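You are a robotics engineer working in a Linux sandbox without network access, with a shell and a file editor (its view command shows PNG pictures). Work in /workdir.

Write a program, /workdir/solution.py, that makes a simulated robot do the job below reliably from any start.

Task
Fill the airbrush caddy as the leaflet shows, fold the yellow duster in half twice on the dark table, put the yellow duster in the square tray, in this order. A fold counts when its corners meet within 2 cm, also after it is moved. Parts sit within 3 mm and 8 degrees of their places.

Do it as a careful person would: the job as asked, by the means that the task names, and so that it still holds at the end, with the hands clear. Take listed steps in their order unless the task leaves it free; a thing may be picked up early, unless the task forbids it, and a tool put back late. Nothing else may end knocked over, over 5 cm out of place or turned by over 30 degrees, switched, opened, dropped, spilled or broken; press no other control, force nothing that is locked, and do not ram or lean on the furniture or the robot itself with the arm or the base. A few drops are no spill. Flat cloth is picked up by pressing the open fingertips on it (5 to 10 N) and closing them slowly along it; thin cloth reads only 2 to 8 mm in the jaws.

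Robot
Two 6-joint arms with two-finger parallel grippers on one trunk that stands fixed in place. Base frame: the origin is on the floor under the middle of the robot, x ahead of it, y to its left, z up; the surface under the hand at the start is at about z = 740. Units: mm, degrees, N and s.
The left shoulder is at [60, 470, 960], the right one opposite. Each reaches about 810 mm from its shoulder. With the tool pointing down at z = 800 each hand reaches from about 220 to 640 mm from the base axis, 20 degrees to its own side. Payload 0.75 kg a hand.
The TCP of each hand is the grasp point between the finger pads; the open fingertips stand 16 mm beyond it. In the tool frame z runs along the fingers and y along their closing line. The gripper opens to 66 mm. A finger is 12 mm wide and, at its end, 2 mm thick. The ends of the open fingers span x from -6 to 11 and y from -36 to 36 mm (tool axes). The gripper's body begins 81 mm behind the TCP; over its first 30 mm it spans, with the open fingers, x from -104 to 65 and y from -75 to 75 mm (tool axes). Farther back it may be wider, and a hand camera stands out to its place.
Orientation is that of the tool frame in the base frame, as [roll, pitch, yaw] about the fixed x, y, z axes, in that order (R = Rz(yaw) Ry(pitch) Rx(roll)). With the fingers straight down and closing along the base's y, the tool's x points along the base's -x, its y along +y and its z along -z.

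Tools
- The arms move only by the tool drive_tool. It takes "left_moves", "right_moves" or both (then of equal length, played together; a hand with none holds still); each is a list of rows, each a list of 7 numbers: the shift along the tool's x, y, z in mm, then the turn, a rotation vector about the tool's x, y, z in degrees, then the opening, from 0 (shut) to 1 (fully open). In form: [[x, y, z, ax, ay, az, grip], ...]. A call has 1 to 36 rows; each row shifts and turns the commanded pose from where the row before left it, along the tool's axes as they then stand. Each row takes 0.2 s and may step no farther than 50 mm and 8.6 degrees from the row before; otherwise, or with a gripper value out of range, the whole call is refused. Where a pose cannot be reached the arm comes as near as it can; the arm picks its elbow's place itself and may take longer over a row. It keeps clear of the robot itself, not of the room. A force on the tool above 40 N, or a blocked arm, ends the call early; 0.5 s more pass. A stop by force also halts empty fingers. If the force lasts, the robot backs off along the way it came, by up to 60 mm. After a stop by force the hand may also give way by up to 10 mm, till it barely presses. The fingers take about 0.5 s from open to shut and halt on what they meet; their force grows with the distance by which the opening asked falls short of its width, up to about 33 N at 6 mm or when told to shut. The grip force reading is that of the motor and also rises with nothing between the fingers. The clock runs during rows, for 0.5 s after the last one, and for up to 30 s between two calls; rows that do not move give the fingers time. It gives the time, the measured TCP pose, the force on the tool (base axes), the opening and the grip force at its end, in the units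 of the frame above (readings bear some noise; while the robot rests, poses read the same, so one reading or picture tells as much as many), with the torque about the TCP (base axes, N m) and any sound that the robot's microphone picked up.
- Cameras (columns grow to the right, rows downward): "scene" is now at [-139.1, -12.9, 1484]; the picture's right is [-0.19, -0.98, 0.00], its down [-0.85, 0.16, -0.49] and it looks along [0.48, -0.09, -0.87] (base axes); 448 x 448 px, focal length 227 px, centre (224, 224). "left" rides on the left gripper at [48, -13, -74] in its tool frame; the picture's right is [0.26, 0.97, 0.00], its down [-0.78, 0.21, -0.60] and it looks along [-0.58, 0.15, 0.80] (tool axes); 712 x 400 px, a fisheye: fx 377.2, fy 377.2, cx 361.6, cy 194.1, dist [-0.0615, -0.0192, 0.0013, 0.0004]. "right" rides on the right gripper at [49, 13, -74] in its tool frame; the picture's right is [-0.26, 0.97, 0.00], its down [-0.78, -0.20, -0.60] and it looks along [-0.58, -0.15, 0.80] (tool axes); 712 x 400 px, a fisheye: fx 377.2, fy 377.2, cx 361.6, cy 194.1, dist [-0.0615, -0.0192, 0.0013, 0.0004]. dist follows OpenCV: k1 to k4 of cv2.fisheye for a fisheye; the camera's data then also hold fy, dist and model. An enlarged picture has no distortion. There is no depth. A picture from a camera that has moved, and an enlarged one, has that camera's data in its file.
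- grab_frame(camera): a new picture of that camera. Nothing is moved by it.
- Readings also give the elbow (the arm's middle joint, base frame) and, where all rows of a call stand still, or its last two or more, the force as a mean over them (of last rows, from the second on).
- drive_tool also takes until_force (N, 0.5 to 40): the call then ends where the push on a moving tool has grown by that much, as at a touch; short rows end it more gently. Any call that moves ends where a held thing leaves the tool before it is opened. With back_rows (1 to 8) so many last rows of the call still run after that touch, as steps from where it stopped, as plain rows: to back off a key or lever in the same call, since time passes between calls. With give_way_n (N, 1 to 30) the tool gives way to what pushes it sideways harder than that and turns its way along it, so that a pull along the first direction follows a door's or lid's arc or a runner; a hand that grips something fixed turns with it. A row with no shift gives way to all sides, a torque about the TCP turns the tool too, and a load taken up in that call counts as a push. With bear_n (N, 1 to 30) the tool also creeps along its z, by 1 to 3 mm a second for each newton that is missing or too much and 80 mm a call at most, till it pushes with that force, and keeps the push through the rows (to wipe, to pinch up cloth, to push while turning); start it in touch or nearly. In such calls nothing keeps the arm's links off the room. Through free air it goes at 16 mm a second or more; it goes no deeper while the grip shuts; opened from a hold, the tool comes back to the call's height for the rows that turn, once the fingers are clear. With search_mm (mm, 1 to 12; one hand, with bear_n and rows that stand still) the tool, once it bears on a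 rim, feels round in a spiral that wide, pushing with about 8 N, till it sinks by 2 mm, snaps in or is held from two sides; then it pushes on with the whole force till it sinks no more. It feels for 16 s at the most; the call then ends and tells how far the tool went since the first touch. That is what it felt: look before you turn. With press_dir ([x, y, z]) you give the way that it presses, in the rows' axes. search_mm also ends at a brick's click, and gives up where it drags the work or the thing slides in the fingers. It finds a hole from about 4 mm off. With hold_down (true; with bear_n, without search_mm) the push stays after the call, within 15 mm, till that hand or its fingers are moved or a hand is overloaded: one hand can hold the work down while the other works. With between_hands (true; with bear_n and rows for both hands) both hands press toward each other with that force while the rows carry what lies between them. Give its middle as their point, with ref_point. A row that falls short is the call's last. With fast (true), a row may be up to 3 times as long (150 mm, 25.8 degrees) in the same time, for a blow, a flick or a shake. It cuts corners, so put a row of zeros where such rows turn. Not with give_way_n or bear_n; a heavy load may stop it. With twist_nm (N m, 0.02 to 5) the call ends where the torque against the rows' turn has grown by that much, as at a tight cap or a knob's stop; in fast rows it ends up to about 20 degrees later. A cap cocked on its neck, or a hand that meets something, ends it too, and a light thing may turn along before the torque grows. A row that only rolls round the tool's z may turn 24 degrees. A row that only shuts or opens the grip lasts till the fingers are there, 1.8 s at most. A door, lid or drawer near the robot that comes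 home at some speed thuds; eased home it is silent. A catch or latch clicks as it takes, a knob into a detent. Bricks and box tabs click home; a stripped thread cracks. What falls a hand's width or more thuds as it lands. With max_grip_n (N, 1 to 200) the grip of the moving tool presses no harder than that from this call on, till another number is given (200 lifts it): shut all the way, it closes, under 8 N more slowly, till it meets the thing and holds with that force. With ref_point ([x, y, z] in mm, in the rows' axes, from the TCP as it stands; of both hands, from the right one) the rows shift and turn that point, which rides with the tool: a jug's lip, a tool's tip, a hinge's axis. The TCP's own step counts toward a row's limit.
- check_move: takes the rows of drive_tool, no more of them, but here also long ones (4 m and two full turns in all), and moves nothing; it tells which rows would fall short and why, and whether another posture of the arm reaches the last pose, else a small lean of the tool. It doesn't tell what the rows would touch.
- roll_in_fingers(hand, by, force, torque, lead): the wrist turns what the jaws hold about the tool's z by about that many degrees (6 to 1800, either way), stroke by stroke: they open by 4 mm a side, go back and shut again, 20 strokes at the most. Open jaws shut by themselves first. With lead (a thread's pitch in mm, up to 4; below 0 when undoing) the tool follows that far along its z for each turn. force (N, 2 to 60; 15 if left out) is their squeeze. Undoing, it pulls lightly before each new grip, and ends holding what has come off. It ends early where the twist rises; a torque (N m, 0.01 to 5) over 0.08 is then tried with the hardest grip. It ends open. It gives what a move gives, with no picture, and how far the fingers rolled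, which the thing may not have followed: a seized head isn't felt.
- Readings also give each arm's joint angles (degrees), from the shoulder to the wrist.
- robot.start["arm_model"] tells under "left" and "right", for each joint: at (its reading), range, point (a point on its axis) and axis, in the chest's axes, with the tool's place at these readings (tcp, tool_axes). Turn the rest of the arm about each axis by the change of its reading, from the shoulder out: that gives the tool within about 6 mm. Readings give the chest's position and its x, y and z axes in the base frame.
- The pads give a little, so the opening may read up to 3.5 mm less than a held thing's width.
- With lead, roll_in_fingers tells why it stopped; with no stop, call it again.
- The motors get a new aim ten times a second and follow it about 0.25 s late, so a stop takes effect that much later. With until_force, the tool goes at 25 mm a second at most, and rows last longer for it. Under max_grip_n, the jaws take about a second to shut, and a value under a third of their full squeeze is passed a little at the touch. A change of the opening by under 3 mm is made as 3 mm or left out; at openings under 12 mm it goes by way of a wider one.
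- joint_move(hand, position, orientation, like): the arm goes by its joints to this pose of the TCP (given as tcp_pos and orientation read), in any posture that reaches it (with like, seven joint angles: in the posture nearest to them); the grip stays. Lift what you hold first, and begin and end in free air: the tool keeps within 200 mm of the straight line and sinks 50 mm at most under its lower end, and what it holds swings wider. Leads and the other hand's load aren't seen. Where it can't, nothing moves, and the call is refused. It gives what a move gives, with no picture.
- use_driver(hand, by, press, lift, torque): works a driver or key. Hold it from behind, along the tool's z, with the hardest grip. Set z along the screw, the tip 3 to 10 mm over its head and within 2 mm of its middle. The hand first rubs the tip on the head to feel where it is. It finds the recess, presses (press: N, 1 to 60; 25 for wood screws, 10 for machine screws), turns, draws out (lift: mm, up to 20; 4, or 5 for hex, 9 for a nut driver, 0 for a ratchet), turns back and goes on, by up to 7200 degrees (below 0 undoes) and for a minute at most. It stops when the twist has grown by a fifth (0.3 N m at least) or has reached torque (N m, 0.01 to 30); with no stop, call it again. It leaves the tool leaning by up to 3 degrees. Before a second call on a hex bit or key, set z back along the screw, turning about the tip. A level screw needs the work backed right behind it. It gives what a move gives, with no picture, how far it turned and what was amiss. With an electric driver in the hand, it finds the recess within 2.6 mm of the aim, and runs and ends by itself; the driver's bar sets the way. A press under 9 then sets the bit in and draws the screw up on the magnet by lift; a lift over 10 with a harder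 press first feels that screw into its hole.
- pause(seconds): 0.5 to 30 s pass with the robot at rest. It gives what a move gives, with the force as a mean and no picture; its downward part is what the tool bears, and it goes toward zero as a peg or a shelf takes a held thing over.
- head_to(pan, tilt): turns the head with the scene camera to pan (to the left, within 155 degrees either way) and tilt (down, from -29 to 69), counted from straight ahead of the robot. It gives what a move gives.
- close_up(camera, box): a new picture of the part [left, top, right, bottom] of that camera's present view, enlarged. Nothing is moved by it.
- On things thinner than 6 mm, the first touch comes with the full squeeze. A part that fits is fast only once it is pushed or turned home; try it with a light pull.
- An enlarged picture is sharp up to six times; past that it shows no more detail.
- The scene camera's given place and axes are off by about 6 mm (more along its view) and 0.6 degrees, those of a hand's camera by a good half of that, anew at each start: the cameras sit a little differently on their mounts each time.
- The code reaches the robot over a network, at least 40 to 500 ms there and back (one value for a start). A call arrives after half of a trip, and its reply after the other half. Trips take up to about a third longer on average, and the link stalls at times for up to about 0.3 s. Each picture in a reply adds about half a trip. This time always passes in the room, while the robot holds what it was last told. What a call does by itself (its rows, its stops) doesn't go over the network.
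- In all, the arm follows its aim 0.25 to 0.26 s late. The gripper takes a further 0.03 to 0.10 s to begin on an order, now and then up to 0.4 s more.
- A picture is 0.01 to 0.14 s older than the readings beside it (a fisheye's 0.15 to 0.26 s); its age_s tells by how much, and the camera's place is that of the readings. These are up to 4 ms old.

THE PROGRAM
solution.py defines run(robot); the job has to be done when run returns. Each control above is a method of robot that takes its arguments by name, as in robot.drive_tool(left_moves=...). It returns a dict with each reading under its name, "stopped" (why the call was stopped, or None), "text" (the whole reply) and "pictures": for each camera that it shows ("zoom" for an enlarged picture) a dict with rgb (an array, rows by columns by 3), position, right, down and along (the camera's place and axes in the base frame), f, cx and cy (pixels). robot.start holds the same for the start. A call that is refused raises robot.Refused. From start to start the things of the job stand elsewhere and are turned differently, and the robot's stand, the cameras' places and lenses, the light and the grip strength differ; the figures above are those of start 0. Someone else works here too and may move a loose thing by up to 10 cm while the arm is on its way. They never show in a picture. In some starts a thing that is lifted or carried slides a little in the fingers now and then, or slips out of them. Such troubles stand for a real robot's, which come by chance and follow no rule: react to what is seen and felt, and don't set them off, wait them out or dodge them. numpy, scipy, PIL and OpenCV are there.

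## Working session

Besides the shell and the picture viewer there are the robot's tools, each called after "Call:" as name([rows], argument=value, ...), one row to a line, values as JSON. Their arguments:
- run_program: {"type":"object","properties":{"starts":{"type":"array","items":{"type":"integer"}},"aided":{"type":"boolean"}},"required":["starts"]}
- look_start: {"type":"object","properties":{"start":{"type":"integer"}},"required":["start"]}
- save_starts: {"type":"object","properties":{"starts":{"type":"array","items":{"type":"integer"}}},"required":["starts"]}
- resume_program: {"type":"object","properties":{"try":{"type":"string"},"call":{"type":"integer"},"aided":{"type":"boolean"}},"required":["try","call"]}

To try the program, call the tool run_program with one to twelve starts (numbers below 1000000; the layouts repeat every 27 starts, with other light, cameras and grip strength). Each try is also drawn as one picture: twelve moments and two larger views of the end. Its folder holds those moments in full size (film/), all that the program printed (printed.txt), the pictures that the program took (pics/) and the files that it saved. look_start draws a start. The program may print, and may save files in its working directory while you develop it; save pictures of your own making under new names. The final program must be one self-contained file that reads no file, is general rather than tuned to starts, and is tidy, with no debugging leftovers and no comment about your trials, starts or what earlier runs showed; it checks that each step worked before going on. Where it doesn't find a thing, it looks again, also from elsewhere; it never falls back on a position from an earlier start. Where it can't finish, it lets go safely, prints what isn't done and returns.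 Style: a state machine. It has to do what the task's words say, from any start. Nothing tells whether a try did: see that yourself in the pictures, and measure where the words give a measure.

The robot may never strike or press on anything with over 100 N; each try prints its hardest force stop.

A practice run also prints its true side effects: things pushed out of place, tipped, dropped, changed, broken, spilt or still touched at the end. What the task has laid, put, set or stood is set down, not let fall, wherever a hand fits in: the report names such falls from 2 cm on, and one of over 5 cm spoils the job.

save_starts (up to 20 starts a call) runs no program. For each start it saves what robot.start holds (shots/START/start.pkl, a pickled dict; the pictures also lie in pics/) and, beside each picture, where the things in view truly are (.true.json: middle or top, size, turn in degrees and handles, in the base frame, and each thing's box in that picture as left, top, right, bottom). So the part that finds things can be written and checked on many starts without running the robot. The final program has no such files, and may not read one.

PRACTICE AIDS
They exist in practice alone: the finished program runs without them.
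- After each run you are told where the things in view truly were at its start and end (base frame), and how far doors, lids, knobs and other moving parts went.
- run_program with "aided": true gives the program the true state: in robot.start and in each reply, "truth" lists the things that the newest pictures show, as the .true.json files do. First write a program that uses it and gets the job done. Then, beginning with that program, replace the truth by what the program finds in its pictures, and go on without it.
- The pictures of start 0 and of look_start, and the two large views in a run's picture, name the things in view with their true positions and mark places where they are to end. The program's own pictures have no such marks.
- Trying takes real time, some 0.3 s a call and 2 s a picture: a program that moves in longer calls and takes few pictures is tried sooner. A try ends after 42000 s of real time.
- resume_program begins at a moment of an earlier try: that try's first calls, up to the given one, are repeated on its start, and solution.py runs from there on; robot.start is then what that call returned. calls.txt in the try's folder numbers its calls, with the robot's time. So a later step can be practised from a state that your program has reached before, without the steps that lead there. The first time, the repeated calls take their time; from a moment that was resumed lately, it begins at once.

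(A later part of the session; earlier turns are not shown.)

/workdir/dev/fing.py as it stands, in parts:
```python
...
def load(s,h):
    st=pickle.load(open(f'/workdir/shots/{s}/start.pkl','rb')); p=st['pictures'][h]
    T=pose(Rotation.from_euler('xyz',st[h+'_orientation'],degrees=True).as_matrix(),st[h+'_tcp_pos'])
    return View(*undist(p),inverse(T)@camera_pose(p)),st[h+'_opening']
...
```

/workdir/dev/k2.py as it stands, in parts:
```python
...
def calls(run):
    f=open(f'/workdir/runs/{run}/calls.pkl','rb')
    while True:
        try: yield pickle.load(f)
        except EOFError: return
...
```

```bash
cd /workdir; cat src/40_arm.py; cat dev/drv/util.py dev/drv/c7.py dev/hooks.py
```

```text
# -------------------------------------------------------------------- arms

class Trouble(Exception):
    """A step did not work as planned."""


class Link:
    """The robot's controls and its newest readings."""

    def __init__(self, robot):
        self.robot, self.readings = robot, robot.start

    def call(self, control, **arguments):
        try:
            reply = getattr(self.robot, control)(**arguments)
        except self.robot.Refused as refusal:
            raise Trouble(f'{control} was refused: {refusal}') from refusal
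        if 'left_tcp_pos' in reply:
            self.readings = reply
        return reply


def hinge(axis, degrees):
    """Rotations about one base axis, for any array of angles."""
    cross = np.cross(np.eye(3), axis)
    radians = np.asarray(degrees)[..., None, None] * RAD
    return np.eye(3) + np.sin(radians) * cross + (1 - np.cos(radians)) * cross @ cross


class Chain:
    """An arm's kinematics as its motors read them. Works on stacks of poses and of joint angles."""
    UPPER_ARM, FOREARM, HAND = np.array([59.55, 0, 300]), 300.0, 199.74

    def __init__(self, side):
        self.side, self.shoulder = side, np.array([60, 470 * side, 960.0])

    def forward(self, q):
        q = np.moveaxis(q, -1, 0)
        upper = hinge(Z, -self.side * q[0]) @ hinge(Y, q[1])
        fore = upper @ hinge(Y, q[2])
        tool = fore @ hinge(Z, -self.side * q[3]) @ hinge(Y, q[4]) @ hinge(Z, -self.side * q[5])
        T = np.tile(np.eye(4), q.shape[1:] + (1, 1))
        T[..., :3, :3] = tool
        T[..., :3, 3] = self.shoulder + upper @ self.UPPER_ARM + fore[..., 2] * self.FOREARM + tool[..., 2] * self.HAND
        return T

    def joints(self, T):
        """Joint angles with the elbow up; the elbow is straight where the pose is out of reach."""
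        x, y, z = np.moveaxis(T[..., :3, 3] - T[..., :3, 2] * self.HAND - self.shoulder, -1, 0)
        upper, crook = norm(self.UPPER_ARM), np.arctan2(self.UPPER_ARM[0], self.UPPER_ARM[2])
        cosine = (x * x + y * y + z * z - upper ** 2 - self.FOREARM ** 2) / (2 * upper * self.FOREARM)
        bend = np.arccos(np.clip(cosine, -1, 1))
        lift = np.arctan2(np.hypot(x, y), z) - np.arctan2(self.FOREARM * np.sin(bend), upper + self.FOREARM * np.cos(bend))
        swivel = np.arctan2(y, x)
        wrist = hinge(Y, -(lift + bend) / RAD) @ hinge(Z, -swivel / RAD) @ T[..., :3, :3]
        return np.stack([-self.side * swivel, lift - crook, bend + crook,
                         -self.side * np.arctan2(wrist[..., 1, 2], wrist[..., 0, 2]),
                         np.arccos(np.clip(wrist[..., 2, 2], -1, 1)),
                         -self.side * np.arctan2(wrist[..., 2, 1], -wrist[..., 2, 0])], -1) / RAD


class Calibration:
    """A Kalman filter for how the true hand and its camera lie off the readings."""
    OFFSET, SAG, BASE, MOUNT, LOCAL = slice(0, 6), slice(6, 12), slice(12, 18), slice(18, 24), slice(24, 30)
    LOCAL_DOUBT = spread(1.5, 0.3)

    def __init__(self, chain, mount):
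        self.chain, self.mount, self.state = chain, mount, np.zeros(30)
        self.doubt = block_diag(np.eye(6) * 2.0 ** 2, np.eye(6) * 0.6 ** 2, spread([7, 7, 3], [0.25, 0.25, 0.7]),
                                spread([2.2, 2.2, 5.5], 0.35, mount[:3, :3]), self.LOCAL_DOUBT)

    def bend(self, q, state):
        """What the true joint angles have over the read ones: offsets, and sag under the arm's weight."""
        _, upper, elbow, roll, pitch, _ = np.moveaxis(q * RAD, -1, 0)
        fore = upper + elbow
        loads = [0 * fore, 0.6 * (np.sin(upper + 0.2) + np.sin(fore)), np.sin(fore),
                 np.sin(fore) * np.sin(roll) * np.sin(pitch),
                 np.cos(fore) * np.sin(pitch) + np.sin(fore) * np.cos(roll) * np.cos(pitch), 0 * fore]
        return state[self.OFFSET] + state[self.SAG] * np.stack(loads, -1)

    def base(self, state):
        shoulder = pose(position=self.chain.shoulder)
        return twisted(shoulder, state[self.BASE]) @ inverse(shoulder)

    def tool(self, q, state=None):
        state = self.state if state is None else state
        return twisted(self.base(state) @ self.chain.forward(q + self.bend(q, state)), state[self.LOCAL])

    def joints(self, T):
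        true = self.chain.joints(inverse(self.base(self.state)) @ twisted(T, -self.state[self.LOCAL]))
        return true - self.bend(true - self.bend(true, self.state), self.state)

    def camera(self, q, state=None):
        state = self.state if state is None else state
        return self.tool(q, state) @ twisted(self.mount, state[self.MOUNT])

    def sensitivity(self, apparent):
        """How the state changes `apparent(state)`, a pose."""
        now = apparent(self.state)
        return np.array([twist_between(now, apparent(self.state + 0.01 * e)) / 0.01 for e in np.eye(30)]).T

    def learn(self, H, doubt, twist, information):
        """Take in that a thing, expected with covariance `doubt`, was seen off by `twist`."""
        weight = np.linalg.inv(doubt)
        gain = self.doubt @ H.T @ weight
        self.state = self.state - gain @ twist
        self.doubt = self.doubt - gain @ (doubt - np.linalg.inv(weight + information)) @ gain.T

    def wander(self, travel):
        """The error that the joint model leaves changes as the arm moves."""
        keep = np.ones(30)
        keep[self.LOCAL] = np.exp(-travel / 400 - 0.002)
        self.state, self.doubt = self.state * keep, self.doubt * np.outer(keep, keep)
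        self.doubt[self.LOCAL, self.LOCAL] += self.LOCAL_DOUBT * (1 - keep[-1] ** 2)


def eased(count):
    t = np.arange(1, count + 1) / count
    return t * t * (3 - 2 * t)


def row_count(A, B, pace):
    """How many rows an eased move takes at a share of the top speed."""
    twist = twist_between(A, B)
    return int(np.ceil(1 + 1.5 * max(norm(twist[:3]) / 45, norm(twist[3:]) / 8) / pace))


def straight(A, B, pace=0.6, count=None):
    twist = twist_between(A, B)
    return np.array([twisted(A, twist * t) for t in eased(count or row_count(A, B, pace))])


class Arm:
    """One arm. Poses are true tool poses in the world; routes are lists of read joint angles."""
    LOWEST = np.array([-150, -90, 19, -160, 8, -172])
    HIGHEST = np.array([150, 68.5, 165, 160, 122, 172])
    STIFFNESS = np.array([1.4, 1.4, 1.4, 1.4, 1.4, 1.4])     # N m per degree
    WIDEST, LEAST_STEP = 66.0, 0.025

    def __init__(self, link, name):
        self.link, self.name, self.side = link, name, 1 if name == 'left' else -1
        self.chain = Chain(self.side)
        self.lens = link.robot.start['pictures'][name]
        self.calibration = Calibration(self.chain, inverse(self.read_pose()) @ camera_pose(self.lens))
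        self.calibrated, self.last_look = False, self.q
        # Friction: what each joint reads over its command after moving down (row 0) or up (row 1).
        self.lag = np.array([[0.3, 1.8, 1.1, 0.25, 0.15, 0.35], [-0.3, 0.2, 0.1, -0.25, -0.15, -0.35]])
        self.aim, self.aim_known = self.chain.forward(self.q - self.lag.mean(0)), False
        self.grip, self.held, self.parked = 1.0, None, False
        self.tones = np.float32([5.25, -0.04, 0])

    def read(self, key):
        return self.link.readings[f'{self.name}_{key}']

    def read_pose(self):
        return pose(Rotation.from_euler('xyz', self.read('orientation'), degrees=True).as_matrix(), self.read('tcp_pos'))

    @property
    def q(self):
        coarse = np.delete(np.array(self.read('joint angles'), float), 2)
        fine = self.chain.joints(self.read_pose())
        return fine if abs(fine - coarse).max() < 2 else coarse

    @property
    def T(self):
        return self.calibration.tool(self.q)

    def uncertainty(self, T):
        """The standard deviation of the tool's place at a pose, in mm."""
        q = self.calibration.joints(T)
        H = self.calibration.sensitivity(lambda state: self.calibration.tool(q, state))[:3]
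        return np.sqrt(np.linalg.eigvalsh(H @ self.calibration.doubt @ H.T)[-1])

    @property
    def opening(self):
        return self.read('opening')

    def margin(self, q):
        """Degrees to the nearest limit of each joint."""
        return np.minimum(q - self.LOWEST, self.HIGHEST - q)

    def route(self, poses):
        q = self.calibration.joints(poses)
        if self.margin(q).min() < -1.4 or abs(np.diff(np.vstack([self.q, q]), axis=0)).max() > 60:
            raise Trouble('a pose is out of reach')
        return q

    def aims(self, route):
        """Commanded poses that lead the joints along a route in spite of their friction."""
        lag, before, out = self.q - self.chain.joints(self.aim), self.q, []
        for q in route:
            moving = abs(q - before) > self.LEAST_STEP
            lag = np.where(moving, self.lag[(q > before) * 1, np.arange(6)], lag)
            before = np.where(moving, q, before)
            out.append(self.chain.forward(before - lag))
        return out

    def learn_lag(self, before, route):
        """Update the friction estimate from where a free move ended."""
        lag = self.q - self.chain.joints(self.aim)
        steps = np.diff(np.vstack([before, route]), axis=0)
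        for joint, asked in enumerate(steps.T):
            tail = np.cumsum(asked[::-1])
            if abs(tail).max() > self.LEAST_STEP:
                up = int(tail[np.argmax(abs(tail) > self.LEAST_STEP)] > 0)
                change = lag[joint] - self.lag[up, joint]
                self.lag[up, joint] += 0.6 * change
                self.lag[1 - up, joint] += 0.3 * change * (len(route) > 8)
        middle, half = self.lag.mean(0), np.maximum((self.lag[0] - self.lag[1]) / 2, 0.02)
        self.lag = middle + np.outer((1, -1), half)

    def follow(self, route, opening=None, free=True, **options):
        return drive({self: route}, opening, free, **options)

    def move(self, T, opening=None, pace=0.6, free=True, **options):
        """Go straight to a pose."""
        return self.follow(self.route(straight(self.T, T, pace)), opening, free, **options)

    def miss(self, T, point):
        """How far a point of the tool is from where the pose T would put it."""
        return carry(T, point) - carry(self.T, point)

    def settle(self, T, point=(0, 0, 10), within=0.6, tries=3):
        """Correct the pose until a point of the tool is in its place; the wrist, which sticks, is left alone."""
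        if norm(twist_between(self.T, T)[3:]) > 1.5:
            self.move(T, pace=0.3)
        for _ in range(tries):
            q, miss = self.q, self.miss(T, point)
            if norm(miss * (1, 1, 0.5)) < within:
                break
            now = carry(self.T, point)
            J = np.array([carry(self.calibration.tool(q + step), point) - now for step in np.eye(6)[:3]]).T
            step = np.r_[np.linalg.solve(J.T @ J + 0.3 * np.eye(3), J.T @ miss), 0, 0, 0]
            self.follow(q + step * np.array([[0.5], [1]]))

    def jump(self, q):
        """Go by joint_move, which also tells the commanded pose anew."""
        aim = self.chain.forward(q - self.lag.mean(0))
        reply = self.link.call('joint_move', hand=self.name, position=aim[:3, 3].tolist(),
                               orientation=Rotation.from_matrix(aim[:3, :3]).as_euler('xyz', degrees=True).tolist(),
                               like=np.insert(q, 2, 0).tolist())
        self.aim, self.aim_known = aim, not reply['stopped']

    def bear(self, force, direction=-Z, rows=3, **options):
        """Stand still and push along a direction with a force."""
        return self.follow([self.q] * rows, free=False, expect_stop=True, bear_n=force,
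                           press_dir=(direction @ self.T[:3, :3]).tolist(), **options)

    def spring(self, force, T):
        """How far the soft joints must be asked beyond a pose to push with a force on what the tool touches there."""
        q = self.calibration.joints(T)
        reach = np.array([self.calibration.tool(q + step)[:3, 3] - T[:3, 3] for step in np.eye(6)]) / RAD / 1000
        return reach @ force / self.STIFFNESS

    def check_hold(self, width):
        if self.opening < width - 6:
            name, self.held = self.held.name, None
            raise Trouble(f'the {name} has slipped from the fingers')

    def set_opening(self, opening, **options):
        self.follow([self.q], opening, False, **options)

    def look(self, points):
        """An enlarged picture of the hand camera that holds the points."""
        self.calibration.wander(abs(self.q - self.last_look) @ (8, 8, 6, 4, 4, 2))
        self.last_look = self.q
        T, lens = self.calibration.camera(self.q), self.lens
        local = carry(inverse(T), points)
        off_axis = np.minimum(np.arctan2(norm(local[:, :2]), local[:, 2]), 1.0)
        radius = off_axis * (1 + np.polyval([*lens['dist'][::-1], 0], off_axis ** 2))
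        uv = unit(local[:, :2]) * radius[:, None] * lens['f'] + (lens['cx'], lens['cy'])
        size = np.array(lens['rgb'].shape[1::-1])
        half = np.minimum(np.clip(np.ptp(uv, axis=0).max() / 2 + 6, 65, 260), size / 2)
        centre = np.clip((uv.min(0) + uv.max(0)) / 2, half, size - half)
        box = np.r_[centre - half, centre + half].astype(int).tolist()
        picture = self.link.call('close_up', camera=self.name, box=box)['pictures']['zoom']
        view = View(picture['rgb'], picture['f'], (picture['cx'], picture['cy']), T,
                    Thing('fingers', Fingers(self.opening), self.T))
        balance(view, self.tones)
        return view

    def observe(self, view, thing, others=(), least=0.5):
        """Find a thing near its expected pose, and learn about the arm from it. Gives the thing as seen, or None."""
        calibration, q = self.calibration, self.q
        seen_from_camera = inverse(view.T) @ thing.T
        H = calibration.sensitivity(lambda state: calibration.camera(q, state) @ seen_from_camera)
        doubt = H @ calibration.doubt @ H.T + thing.doubt
        found = search(thing, view, doubt, others)
        if found.found < least or found.count < 20:
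            return None
        if surprise(thing.T, found.T, doubt) < 45:
            calibration.learn(H, doubt, twist_between(thing.T, found.T), found.information / 4)
        correction = calibration.camera(q) @ inverse(view.T)
        view.T, view.hand = calibration.camera(q), view.hand.at(self.T)
        seen = thing.at(correction @ found.T)
        seen.doubt = np.linalg.inv(np.linalg.inv(thing.doubt) + found.information / 20) + spread(0.7, 0.7)
        return seen

    def find_fingertips(self):
        """Learn where the hand camera sits from the fingertips in its picture."""
        calibration, tips = self.calibration, Thing('fingertips', Fingertips(self.opening), np.eye(4))
        view = self.look(carry(self.T, [(x, y, 16) for x in (-25, 20) for y in (-55, 55)]))
        view.T, view.hand = twisted(calibration.mount, calibration.state[calibration.MOUNT]), None
        H = calibration.sensitivity(lambda state: twisted(calibration.mount, state[calibration.MOUNT]) @ inverse(view.T))
        doubt = H @ calibration.doubt @ H.T + spread(0.15, 0.2)
        found = search(tips, view, doubt)
        if found.found > 0.6:
            calibration.learn(H, doubt, twist_between(tips.T, found.T), found.information / 4)
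        return found.found > 0.6


def drive(routes, opening=None, free=True, expect_stop=False, tremble=0, **options):
    """Play routes of equal length for one or both arms. `opening` is one width or one for each row."""
    arms = list(routes)
    link, before = arms[0].link, [arm.q for arm in arms]
    aims = [arm.aims(routes[arm]) for arm in arms]
    rows = [[] for _ in arms]
    for index, goals in enumerate(zip(*aims)):
        twists = [twist_between(arm.aim, goal) for arm, goal in zip(arms, goals)]
        pieces = int(max(max(norm(twist[:3]) / 49, norm(twist[3:]) / 8.5) for twist in twists)) + 1
        for arm, twist, moves in zip(arms, twists, rows):
            if opening is not None:
                arm.grip = float(np.clip(np.broadcast_to(opening, len(aims[0]))[index] / arm.WIDEST, 0, 1))
            for _ in range(pieces):
                moves.append([*(twist[:3] @ arm.aim[:3, :3] / pieces), *(twist[3:] @ arm.aim[:3, :3] / pieces), arm.grip])
                arm.aim = twisted(arm.aim, twist / pieces)
    for arm, moves in zip(arms, rows):
        moves.append([0, 0, 0, 0, 0, 0, arm.grip])
        arm.parked = False
        for index, row in enumerate(moves[:len(moves) // 2 * 2]):
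            row[0] += tremble * (-1) ** index
    calls = np.array_split(np.array(rows), (len(rows[0]) + 35) // 36, axis=1)
    for call in calls:
        try:
            reply = link.call('drive_tool', **options, **{f'{arm.name}_moves': moves.tolist() for arm, moves in zip(arms, call)})
            short = max(map(float, re.findall(r'short by ([\d.]+) mm', reply['text'])), default=0)
            stopped = reply['stopped'] or (short > 4 and 'a pose was not reached')
        except Trouble as refusal:
            stopped = str(refusal)
        if stopped or 'bear_n' in options:
            for arm in arms:
                arm.aim, arm.aim_known = arm.chain.forward(arm.q - arm.lag.mean(0)), False
        if stopped:
            if expect_stop:
                return stopped
            raise Trouble(f'the move was stopped: {stopped}')
    if free:
        for arm, q in zip(arms, before):
            arm.learn_lag(q, routes[arm])
    return None

def dump(rgb, tag):
    _state['n'] += 1; os.makedirs('ov', exist_ok=True); name = f"{_state['calls']:03d}_{_state['n']:03d}"
    im = rgb[:, :, ::-1].copy(); cv2.putText(im, name + ' ' + tag, (5, 22), 0, .6, (0, 255, 0), 2); cv2.imwrite(f'ov/{name}_c_{tag.replace(" ", "_")}.jpg', im)
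def tell(r, tag):
    d = truth_things(r).get('yellow duster')
    if d:
        c = np.array(d['own_corners'])
        note('TRUTH', tag, str(c.astype(int).tolist()), d.get('lies_open'), d.get('top_z'), 'pairs', norm(c[0] - c[3]), norm(c[1] - c[2]), 'all', norm(c[:, None] - c).max())
def handsnap(arm, tag, points=None):
    v = arm.look(frame_at(carry(arm.T, (0, 0, 16)), 55) if points is None else points); dump(v.rgb, tag); return v
def cloth_look(job, tag):
    view = job.look_over(job.world.duster.middle - 100 * Y); tell(_last[0], tag)
    pickle.dump(dict(rgb=view.rgb, f=view.f, centre=view.centre, T=view.T, balance=view.balance), open(f'{tag}.pkl', 'wb'))
    job.world.duster = d = Cloth(view); note('cloth', d.corners[:, :2].ravel(), d.area, d.whole)
    dump(job.head.glance(frame_at(d.middle, 140)).rgb, tag); return view
_last = [None]; _job = [None]; _call2 = Link.call
def _keep(self, c, **k):
    _last[0] = r = _call2(self, c, **k); return r
Link.call = _keep
def snap(job, tag, half=160):
    dump(job.head.glance(frame_at((job.world.tray.middle if 'tray' in _state else job.world.duster.middle) + 40 * Z - 20 * X, half)).rgb, tag); tell(_last[0], tag)
def wall(tag): note('WALL', tag, time.strftime('%H:%M:%S'))
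def clear_duster(robot):
    wall('start'); job = Job(robot); job.survey(); d = job.world.duster
    hull = cv2.convexHull(np.float32(d.outline[:, :2]))
    on = [n for n, p in job.world.parts.items() if cv2.pointPolygonTest(hull, tuple(map(float, p.middle[:2])), True) > -38]
    note('ON', str(on))
    Job.waiting = property(lambda self: [n for n in self.PARTS if n in on and n not in self.placed and self.failures[n] < 4])
    job.run(job.fill); cloth_look(job, 'cleared')
    job.alone(job.arms[0]); calibrate_over_duster(job.world, job.arms[0], 2); job.alone(job.arms[1])
    return job

def quiet(f):
    import traceback
    try: f()
    except Exception as e: note('CRASH', traceback.format_exc()[-700:])
Job.finish = lambda self: None

_stage = ['']
def mark(view, tag, points):
    im = view.rgb.copy()
    for k, (u, v) in enumerate(view.project(np.array(points))): cv2.circle(im, (int(np.clip(u, -99, 9999)), int(np.clip(v, -99, 9999))), 5, [(0, 255, 255), (255, 0, 255), (255, 0, 0), (255, 0, 0)][k], 2)
    dump(im, f'{_stage[0]} {tag}')
def probe(tag, arms=(), extra=None):
    job = _job[0]; tag = f'{_stage[0]} {tag}'
    if not arms: dump(job.head.glance(frame_at(at_height(np.mean([tips(a) for a in job.arms if not a.parked] or [job.world.duster.middle], 0), 60), 170)).rgb, tag)
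    for arm in arms: dump(arm.look(frame_at(at_height(tips(arm), 5), 50)).rgb, tag)
    record(job, tag, extra)
def record(job, tag, extra=None):
    tell(_last[0], tag); d = truth_things(_last[0]).get('yellow duster')
    with open('et.pkl', 'ab') as f: pickle.dump(dict(tag=tag, c=d and np.array(d['own_corners']) + job.offset, top=d and d.get('top_z'), tips=np.array([tips(a) for a in job.arms]), T=[a.T for a in job.arms], jaws=[a.opening for a in job.arms], P=dict(P), extra=extra), f)
def stages(job):
    world = job.world; _job[0] = job; wall('cloth')
    world.tray = find_tray(cloth_look(job, 'flat')); save_job(job, 'flat')
    job.offset = (world.duster.corners.mean(0) - np.mean(truth_things(_last[0])['yellow duster']['own_corners'], 0)) * (1, 1, 0); record(job, 'flat')
    for _stage[0], step, done in (('1', fold_once, 'half'), ('2', fold_again, 'quarter'), ('3', stow, 'stowed')):
        for attempt in range(2):
            try: step(job); break
            except Trouble as e:
                note('TROUBLE', str(e)); probe('trouble')
                low = max(tips(a)[2] for a in job.arms if not a.parked) < TABLE_Z + 40
                for a in job.arms:
                    if not a.parked: a.set_opening(50); quiet(lambda: withdraw(world, a))
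                cloth_look(job, 'again')
                if not low: return
        cloth_look(job, done); record(job, done); wall(done); save_job(job, done)
def run(robot):
    n = int(os.getcwd().split('start')[-1]); g = n // 27
    k = dict(flip=bool(g % 2), follow=(g // 2) % 2, stow=1 if g % 2 == 0 or g % 3 == 0 else 2, opening=(0, [34, 40, 46][g % 3], [40, 46][(g // 3) % 2], 0, 50)); P.update(k); note('P', str(k))
    quiet(lambda: stages(clear_duster(robot)))


# ======================================================== dev hooks
import pickle, time, os
np.set_printoptions(linewidth=200, suppress=True, precision=2)
_LOG = []
_state = {'n': 0, 'calls': 0, 'pics': 0, 't': 0}
def note(*a):
    with open('notes.txt', 'a') as f:
        print(f"[{_state['calls']} {_state['t']:.0f}s]", *[np.round(x, 2) if isinstance(x, (np.ndarray, float, list)) else x for x in a], file=f)
def _overlay(view, thing, T, others, tag):
    im = (255 * (view.rgb[:, :, ::-1] / 255) ** .75).astype('u1').copy()
    for TT, col in ((thing.T, (255, 255, 0)), (T, (255, 0, 255))):
        p, _ = view.outline(thing.at(TT), others)
        for u, v in view.project(carry(TT, p))[::1 if TT is T else 3] - .5: cv2.circle(im, (int(u * 16), int(v * 16)), 18, col, -1, cv2.LINE_AA, 4)
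    _state['n'] += 1; os.makedirs('ov', exist_ok=True); name = f"{_state['calls']:03d}_{_state['n']:03d}"
    cv2.putText(im, name + ' ' + tag, (5, 22), 0, .7, (0, 255, 0), 2); cv2.imwrite(f'ov/{name}.jpg', im)
_search = search
def search(thing, view, doubt, others=()):
    f = _search(thing, view, doubt, others)
    note('  search', thing.name, twist_between(thing.T, f.T), round(f.found, 2), f.count)
    _overlay(view, thing, f.T, others, f'{thing.name} {f.found:.2f}')
    return f
_call = Link.call
def _logged(self, control, **k):
    r = _call(self, control, **k); _state['calls'] += 1; _state['t'] = r.get('time_s', _state['t'])
    if r.get('stopped'): note('STOPPED', r['stopped'])
    if control == 'drive_tool': [note('TEXT', l[:200]) for l in r['text'].split('\n') if any(w in l for w in ('reach', 'heard', 'sound'))]
    with open('calls.pkl', 'ab') as f: pickle.dump((control, k, dict(r)), f)
    return r
Link.call = _logged
def truth_things(reply):
    t = reply.get('truth') or []
    return {x['name']: x for x in (t['things'] if isinstance(t, dict) else t)}

_find = Finder.find
def _find_logged(self, names):
    t0 = time.process_time(); found = _find(self, names); v = self.view
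    _state['n'] += 1; name = f"{_state['calls']:03d}_{_state['n']:03d}"; os.makedirs('ov', exist_ok=True)
    pickle.dump(dict(rgb=v.rgb, f=v.f, centre=v.centre, T=v.T, balance=v.balance, hand=v.hand and (v.hand.shape.half * 2 - 1, v.hand.T), caddy=self.world.caddy.T,
                     parts={n: p.T for n, p in self.world.parts.items()}, names=names), open(f'ov/{name}.pkl', 'wb'))
    im = (255 * (v.rgb[:, :, ::-1] / 255) ** .75).astype('u1').copy()
    for t in found.values():
        for u, w in v.project(carry(t.T, v.outline(t)[0])) - .5: cv2.circle(im, (int(u * 16), int(w * 16)), 14, (255, 0, 255), -1, cv2.LINE_AA, 4)
        rival = max([m for m, o in self.all if o.name == t.name and (norm(o.middle - t.middle) > 8 or angle(o.T[:3, 2], t.T[:3, 2]) > 30)] + [0])
        if len(names) < 3 or not t.plain or t.merit < .9 or rival > t.merit - .1:
            note('  found', t.name, t.middle, t.T[:3, 2], round(t.merit, 2), np.array(t.why), 'rival', round(rival, 2))
    cv2.putText(im, name + ' find', (5, 22), 0, .7, (0, 255, 0), 2); cv2.imwrite(f'ov/{name}.jpg', im)
    note('FIND', len(found), 'of', len(names), str([n for n in names if n not in found]), round(time.process_time() - t0), 's')
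    return found
Finder.find = _find_logged
def _freeze(o):
    for k in ('AIRBRUSH', 'CADDY', 'BOARD', 'TRAY'):
        if o is globals()[k]: return ('@', k)
    for k in KIT:
        if o is KIT[k][0]: return ('@kit', k)
    if isinstance(o, (Link, Planner)): return ('@' + type(o).__name__,)
    if globals().get(type(o).__name__) is type(o) and hasattr(o, '__dict__') and not isinstance(o, dict): return ('@obj', type(o).__name__, _freeze(o.__dict__))
    if type(o) is dict: return {k: _freeze(v) for k, v in o.items()}
    if type(o) is list: return [_freeze(v) for v in o]
    return o
def _thaw(o, link):
    if type(o) is tuple and o and isinstance(o[0], str) and o[0][0] == '@':
        if o[0] == '@': return globals()[o[1]]
        if o[0] == '@kit': return KIT[o[1]][0]
        if o[0] == '@Link': return link
        if o[0] == '@Planner': return None
        x = object.__new__(globals()[o[1]]); x.__dict__.update(_thaw(o[2], link)); return x
    if type(o) is dict: return {k: _thaw(v, link) for k, v in o.items()}
    if type(o) is list: return [_thaw(v, link) for v in o]
    return o
def save_job(job, tag):
    os.makedirs('jobs', exist_ok=True); pickle.dump((_freeze(job), dict(_state)), open(f"jobs/{_state['calls']}.pkl", 'wb')); note('STATE', tag)
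def load_job(robot, path):
    frozen, state = pickle.load(open(path, 'rb')); link = Link(robot); job = _thaw(frozen, link); _state.update(state)
    job.world.__dict__.pop('floors', 0); job.world.set_caddy(job.world.caddy.T); job.planner = Planner(job.world, job.arms); return job
```

```bash
cd /workdir/dev; cat an9.py; cat ov.py; ls ../runs | grep 019; python an9.py 019 '1 (laid|opened|swept)|half$' flip follow 2>&1 | head -70
```

```text
import pickle,glob,sys,re,numpy as np
np.set_printoptions(linewidth=200,suppress=True,precision=0)
def recs(d):
    out=[]
    try:
        with open(d+'/et.pkl','rb') as f:
            while 1: out.append(pickle.load(f))
    except (EOFError,FileNotFoundError): pass
    return out
def runs(r): return sorted(glob.glob(f'/workdir/runs/{r}_start*'),key=lambda s:int(s.split('start')[1]))
def v(a): return '('+','.join(f'{x:.0f}' for x in a)+')'
if __name__=='__main__':
  for d in runs(sys.argv[1]):
    R=recs(d); P=R[0]['P']; print('==',d.split('start')[1],*[f'{k}={P[k]}' for k in sys.argv[3].split(',')]); L=open(d+'/notes.txt').read().split('\n')
    print('   ',[l.split('] ',1)[1][:70] for l in L if 'TROUBLE' in l or 'STOPPED' in l and 'held' not in l or 'not seen' in l or 'CRASH' in l])
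    for r in R:
        c=r['c']
        if c is None or not re.match(sys.argv[2],r['tag']): continue
        if r['tag'][0] in '1h': print('  ',r['tag'].ljust(9),'near',v(c[2]-c[1]),'far',v(c[3]-c[0]),' c2-tip',v(c[2]-r['tips'][0]),v(c[3]-r['tips'][1]),np.round(r['jaws'],1).tolist())
        else: print('  ',r['tag'].ljust(9),v(c[0]),*[v(c[k]-c[0]) for k in(3,2,1)],'ALL',round(np.linalg.norm(c[:,None]-c,axis=-1).max()),np.round(r['jaws'],1).tolist())
import sys,glob,cv2,numpy as np
# usage: ov.py size run:pattern ...
size=int(sys.argv[1]); ims=[]
for a in sys.argv[2:]:
    r,pats=a.split(':')
    for p in pats.split(','):
        for f in sorted(glob.glob(f'/workdir/runs/{r}/ov/{p}*.jpg')): ims.append(cv2.resize(cv2.imread(f),(size,size),interpolation=cv2.INTER_AREA))
cols=min(len(ims),2000//size); ims+=[ims[0]*0]*(-len(ims)%cols)
cv2.imwrite('/workdir/dev/a.png',np.vstack([np.hstack(ims[i:i+cols]) for i in range(0,len(ims),cols)]))
019_start363
019_start390
019_start417
019_start444
019_start471
019_start498
019_start525
019_start552
019_start579
019_start606
019_start633
019_start660
== 363 flip=True
    ["TROUBLE the duster's edge is not where it was seen", "TROUBLE the duster's edge is not where it was seen"]
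   1 laid    near (0,-43,2) far (-7,-39,9)  c2-tip (-12,-1,0) (8,-0,3) [2.1, 2.1]
   1 opened  near (2,-28,15) far (-7,-26,15)  c2-tip (-13,-15,14) (8,-13,1) [60.1, 59.2]
   1 swept   near (0,-28,14) far (-6,-26,16)  c2-tip (-12,-15,13) (6,-13,2) [60.5, 59.4]
   half      near (0,-26,13) far (-6,-25,15)  c2-tip (-53,-514,-283) (201,568,-281) [65.9, 65.5]
== 390 flip=False
    []
   1 laid    near (4,49,5) far (-11,49,8)  c2-tip (-9,-2,-0) (6,-3,4) [3.1, 2.4]
   1 opened  near (-4,36,1) far (-11,30,2)  c2-tip (-18,12,-10) (2,1,0) [60.5, 59.8]
   1 swept   near (-4,36,1) far (-11,31,2)  c2-tip (-18,12,-9) (2,2,1) [60.2, 60.2]
   half      near (-4,37,0) far (-12,31,2)  c2-tip (-54,-674,-295) (195,404,-293) [66.1, 65.8]
== 417 flip=True
    []
   1 laid    near (3,-34,1) far (-3,-39,10)  c2-tip (-10,-1,-0) (9,-1,4) [2.5, 2.5]
   1 opened  near (2,-19,13) far (-4,-28,17)  c2-tip (-12,-16,12) (7,-15,3) [60.5, 59.6]
   1 swept   near (2,-19,13) far (-4,-28,17)  c2-tip (-12,-15,12) (7,-15,3) [60.5, 59.6]
   half      near (2,-18,13) far (-4,-25,16)  c2-tip (-47,-520,-280) (205,571,-278) [66.1, 65.8]
== 444 flip=False
    []
   1 laid    near (3,42,4) far (-4,42,7)  c2-tip (-9,-2,0) (11,-1,4) [2.1, 2.4]
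   1 opened  near (2,21,2) far (-2,38,2)  c2-tip (-9,4,-8) (11,24,-0) [59.8, 59.8]
   1 swept   near (2,22,2) far (-2,39,2)  c2-tip (-8,6,-7) (12,24,-0) [60.2, 59.5]
   half      near (2,23,2) far (-2,36,2)  c2-tip (-51,-681,-293) (201,407,-293) [65.9, 65.8]
== 471 flip=True
    ["TROUBLE the duster's edge is not where it was seen", "TROUBLE the duster's edge is not where it was seen"]
   1 laid    near (9,-51,11) far (-11,-40,7)  c2-tip (1,-2,10) (6,-3,2) [2.5, 2.5]
   1 opened  near (9,-48,12) far (-11,-42,9)  c2-tip (-1,-27,11) (6,-32,-0) [60.5, 59.9]
   1 swept   near (8,-48,12) far (-9,-42,9)  c2-tip (-0,-28,11) (5,-32,-0) [60.5, 60.2]
   half      near (0,-50,15) far (-12,-46,7)  c2-tip (-37,-542,-278) (207,522,-287) [66.1, 66.1]
== 498 flip=False
    ["TROUBLE the duster's edge is not where it was seen"]
   1 laid    near (4,32,4) far (-3,33,9)  c2-tip (-10,-2,-0) (11,-2,5) [1.9, 2.2]
   1 opened  near (2,24,0) far (-3,31,4)  c2-tip (-11,16,-9) (10,21,1) [59.8, 60.1]
   1 swept   near (1,24,0) far (-2,31,4)  c2-tip (-11,16,-9) (10,21,1) [59.8, 59.8]
   half      near (3,22,2) far (-3,30,2)  c2-tip (-35,-673,-293) (220,406,-293) [66.0, 66.0]
== 525 flip=True
    []
   1 laid    near (3,-40,2) far (-5,-41,10)  c2-tip (-9,1,0) (8,-0,4) [2.5, 2.2]
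   1 opened  near (6,-33,17) far (-4,-30,17)  c2-tip (-7,-20,16) (8,-13,5) [60.1, 59.6]
   1 swept   near (5,-32,17) far (-4,-31,17)  c2-tip (-8,-20,16) (8,-16,6) [60.1, 59.6]
   half      near (3,-26,14) far (-4,-28,16)  c2-tip (-60,-522,-279) (192,566,-278) [66.1, 65.5]
== 552 flip=False
    ['TROUBLE the move was stopped: a pose was not reached', 'corner not seen left', 'TROUBLE the move was stopped: a pose was not reached', 'TROUBLE the duster is not in the fingers']
   half      near (-109,95,7) far (-64,27,11)  c2-tip (-62,-526,-285) (13,431,-282) [66.0, 65.8]
== 579 flip=True
    ["TROUBLE the duster's edge is not where it was seen", "TROUBLE the duster's edge is not where it was seen"]
   1 laid    near (-1,-36,2) far (-6,-35,12)  c2-tip (-12,0,0) (10,-2,6) [2.1, 2.1]
   1 opened  near (1,-20,13) far (-7,-23,15)  c2-tip (-12,-12,11) (10,-18,3) [59.8, 59.5]
   1 swept   near (0,-20,13) far (-6,-24,16)  c2-tip (-11,-13,12) (9,-17,4) [59.8, 59.5]
   half      near (0,-20,13) far (-5,-22,15)  c2-tip (-41,-511,-278) (209,558,-281) [65.8, 65.5]
== 606 flip=False
    ['TROUBLE fill the fingers do not get round the small colour cup']
   1 laid    near (7,38,4) far (-2,47,8)  c2-tip (-10,-3,-1) (10,-4,5) [2.4, 2.6]
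   1 opened  near (6,34,1) far (-2,42,3)  c2-tip (-10,19,-9) (10,20,1) [60.0, 60.5]
   1 swept   near (6,35,1) far (-1,43,3)  c2-tip (-10,20,-9) (10,21,1) [60.0, 60.5]
   half      near (6,30,2) far (0,45,2)  c2-tip (-21,-677,-294) (230,418,-293) [66.0, 66.0]
== 633 flip=True
    ["TROUBLE the duster's edge is not where it was seen"]
   1 laid    near (3,-48,3) far (-6,-45,9)  c2-tip (-8,2,1) (7,0,4) [2.5, 2.7]
   1 opened  near (3,-44,6) far (-4,-45,10)  c2-tip (-8,-24,4) (7,-24,0) [60.0, 60.0]
   1 swept   near (4,-44,7) far (-5,-45,9)  c2-tip (-8,-24,5) (7,-25,-0) [60.0, 60.0]
   half      near (3,-49,18) far (-6,-46,7)  c2-tip (-53,-538,-276) (195,537,-289) [65.7, 65.9]
== 660 flip=False
    ['TROUBLE fill the fingers do not get round the moisture trap', 'TROUBLE fill the fingers do not get round the moisture trap']
   1 laid    near (-2,40,5) far (-8,35,8)  c2-tip (-10,-0,0) (11,-0,4) [2.1, 2.1]
   1 opened  near (-2,28,1) far (-6,31,4)  c2-tip (-11,13,-9) (11,18,1) [59.3, 60.1]
   1 swept   near (-3,27,1) far (-7,31,4)  c2-tip (-11,12,-9) (11,18,2) [59.8, 60.1]
   half      near (-2,28,1) far (-6,30,3)  c2-tip (-48,-677,-292) (204,418,-292) [65.8, 66.0]
```

```bash
cd /workdir; python - <<'E'
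import pickle,glob
f=open('runs/019_start363/calls.pkl','rb'); last=None
while True:
    try: c,k,r=pickle.load(f)
    except EOFError: break
    t=r.get('truth')
    if t:
        for x in (t['things'] if isinstance(t,dict) else t):
            if x['name']=='yellow duster':
                if last is None: print(x)
                last=x
print(last)
E
ls runs/019_start363/ov | grep _c_
```

```text
{'name': 'yellow duster', 'centre': [422.0, -24.0, 741.0], 'corners': [[296.0, 107.0, 741.0], [292.0, -153.0, 741.0], [555.0, -160.0, 741.0], [559.0, 100.0, 741.0]], 'top_z': 742.0, 'own_corners': [[555.0, -160.0, 741.0], [559.0, 100.0, 741.0], [296.0, 107.0, 741.0], [292.0, -153.0, 741.0]], 'lies_open': 1.0}
{'name': 'yellow duster', 'centre': [407.0, -6.0, 742.0], 'corners': [[281.0, 63.0, 741.0], [274.0, -68.0, 742.0], [537.0, -66.0, 741.0], [539.0, 64.0, 741.0]], 'top_z': 756.0, 'own_corners': [[539.0, 64.0, 741.0], [281.0, 63.0, 741.0], [281.0, 37.0, 754.0], [533.0, 39.0, 756.0]], 'lies_open': 0.52}
070_020_c_cleared.jpg
095_029_c_flat.jpg
098_031_c_1_edge.jpg
099_032_c_1_edge.jpg
103_033_c_1_before.jpg
107_034_c_1_held.jpg
108_035_c_1_held.jpg
111_036_c_1_turned.jpg
113_037_c_1_half_down.jpg
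114_038_c_1_half_down.jpg
116_039_c_1_corner.jpg
117_040_c_1_corner.jpg
119_041_c_1_corner.jpg
120_042_c_1_corner.jpg
122_043_c_1_laid.jpg
123_044_c_1_laid.jpg
125_045_c_1_opened.jpg
126_046_c_1_opened.jpg
128_047_c_1_swept.jpg
129_048_c_1_swept.jpg
141_049_c_half.jpg
144_050_c_2_edge.jpg
145_051_c_2_edge.jpg
146_052_c_2_trouble.jpg
160_053_c_again.jpg
163_054_c_2_edge.jpg
164_055_c_2_edge.jpg
165_056_c_2_trouble.jpg
179_057_c_again.jpg
```

```bash
cd /workdir/dev; python ov.py 480 019_start363:'107_034,122_043,125_045,141_049' 019_start444:'*_c_1_held,*_c_1_opened' 019_start660:'*_c_1_laid,*_c_half,*_c_quarter'
```

```text
(no output)
```

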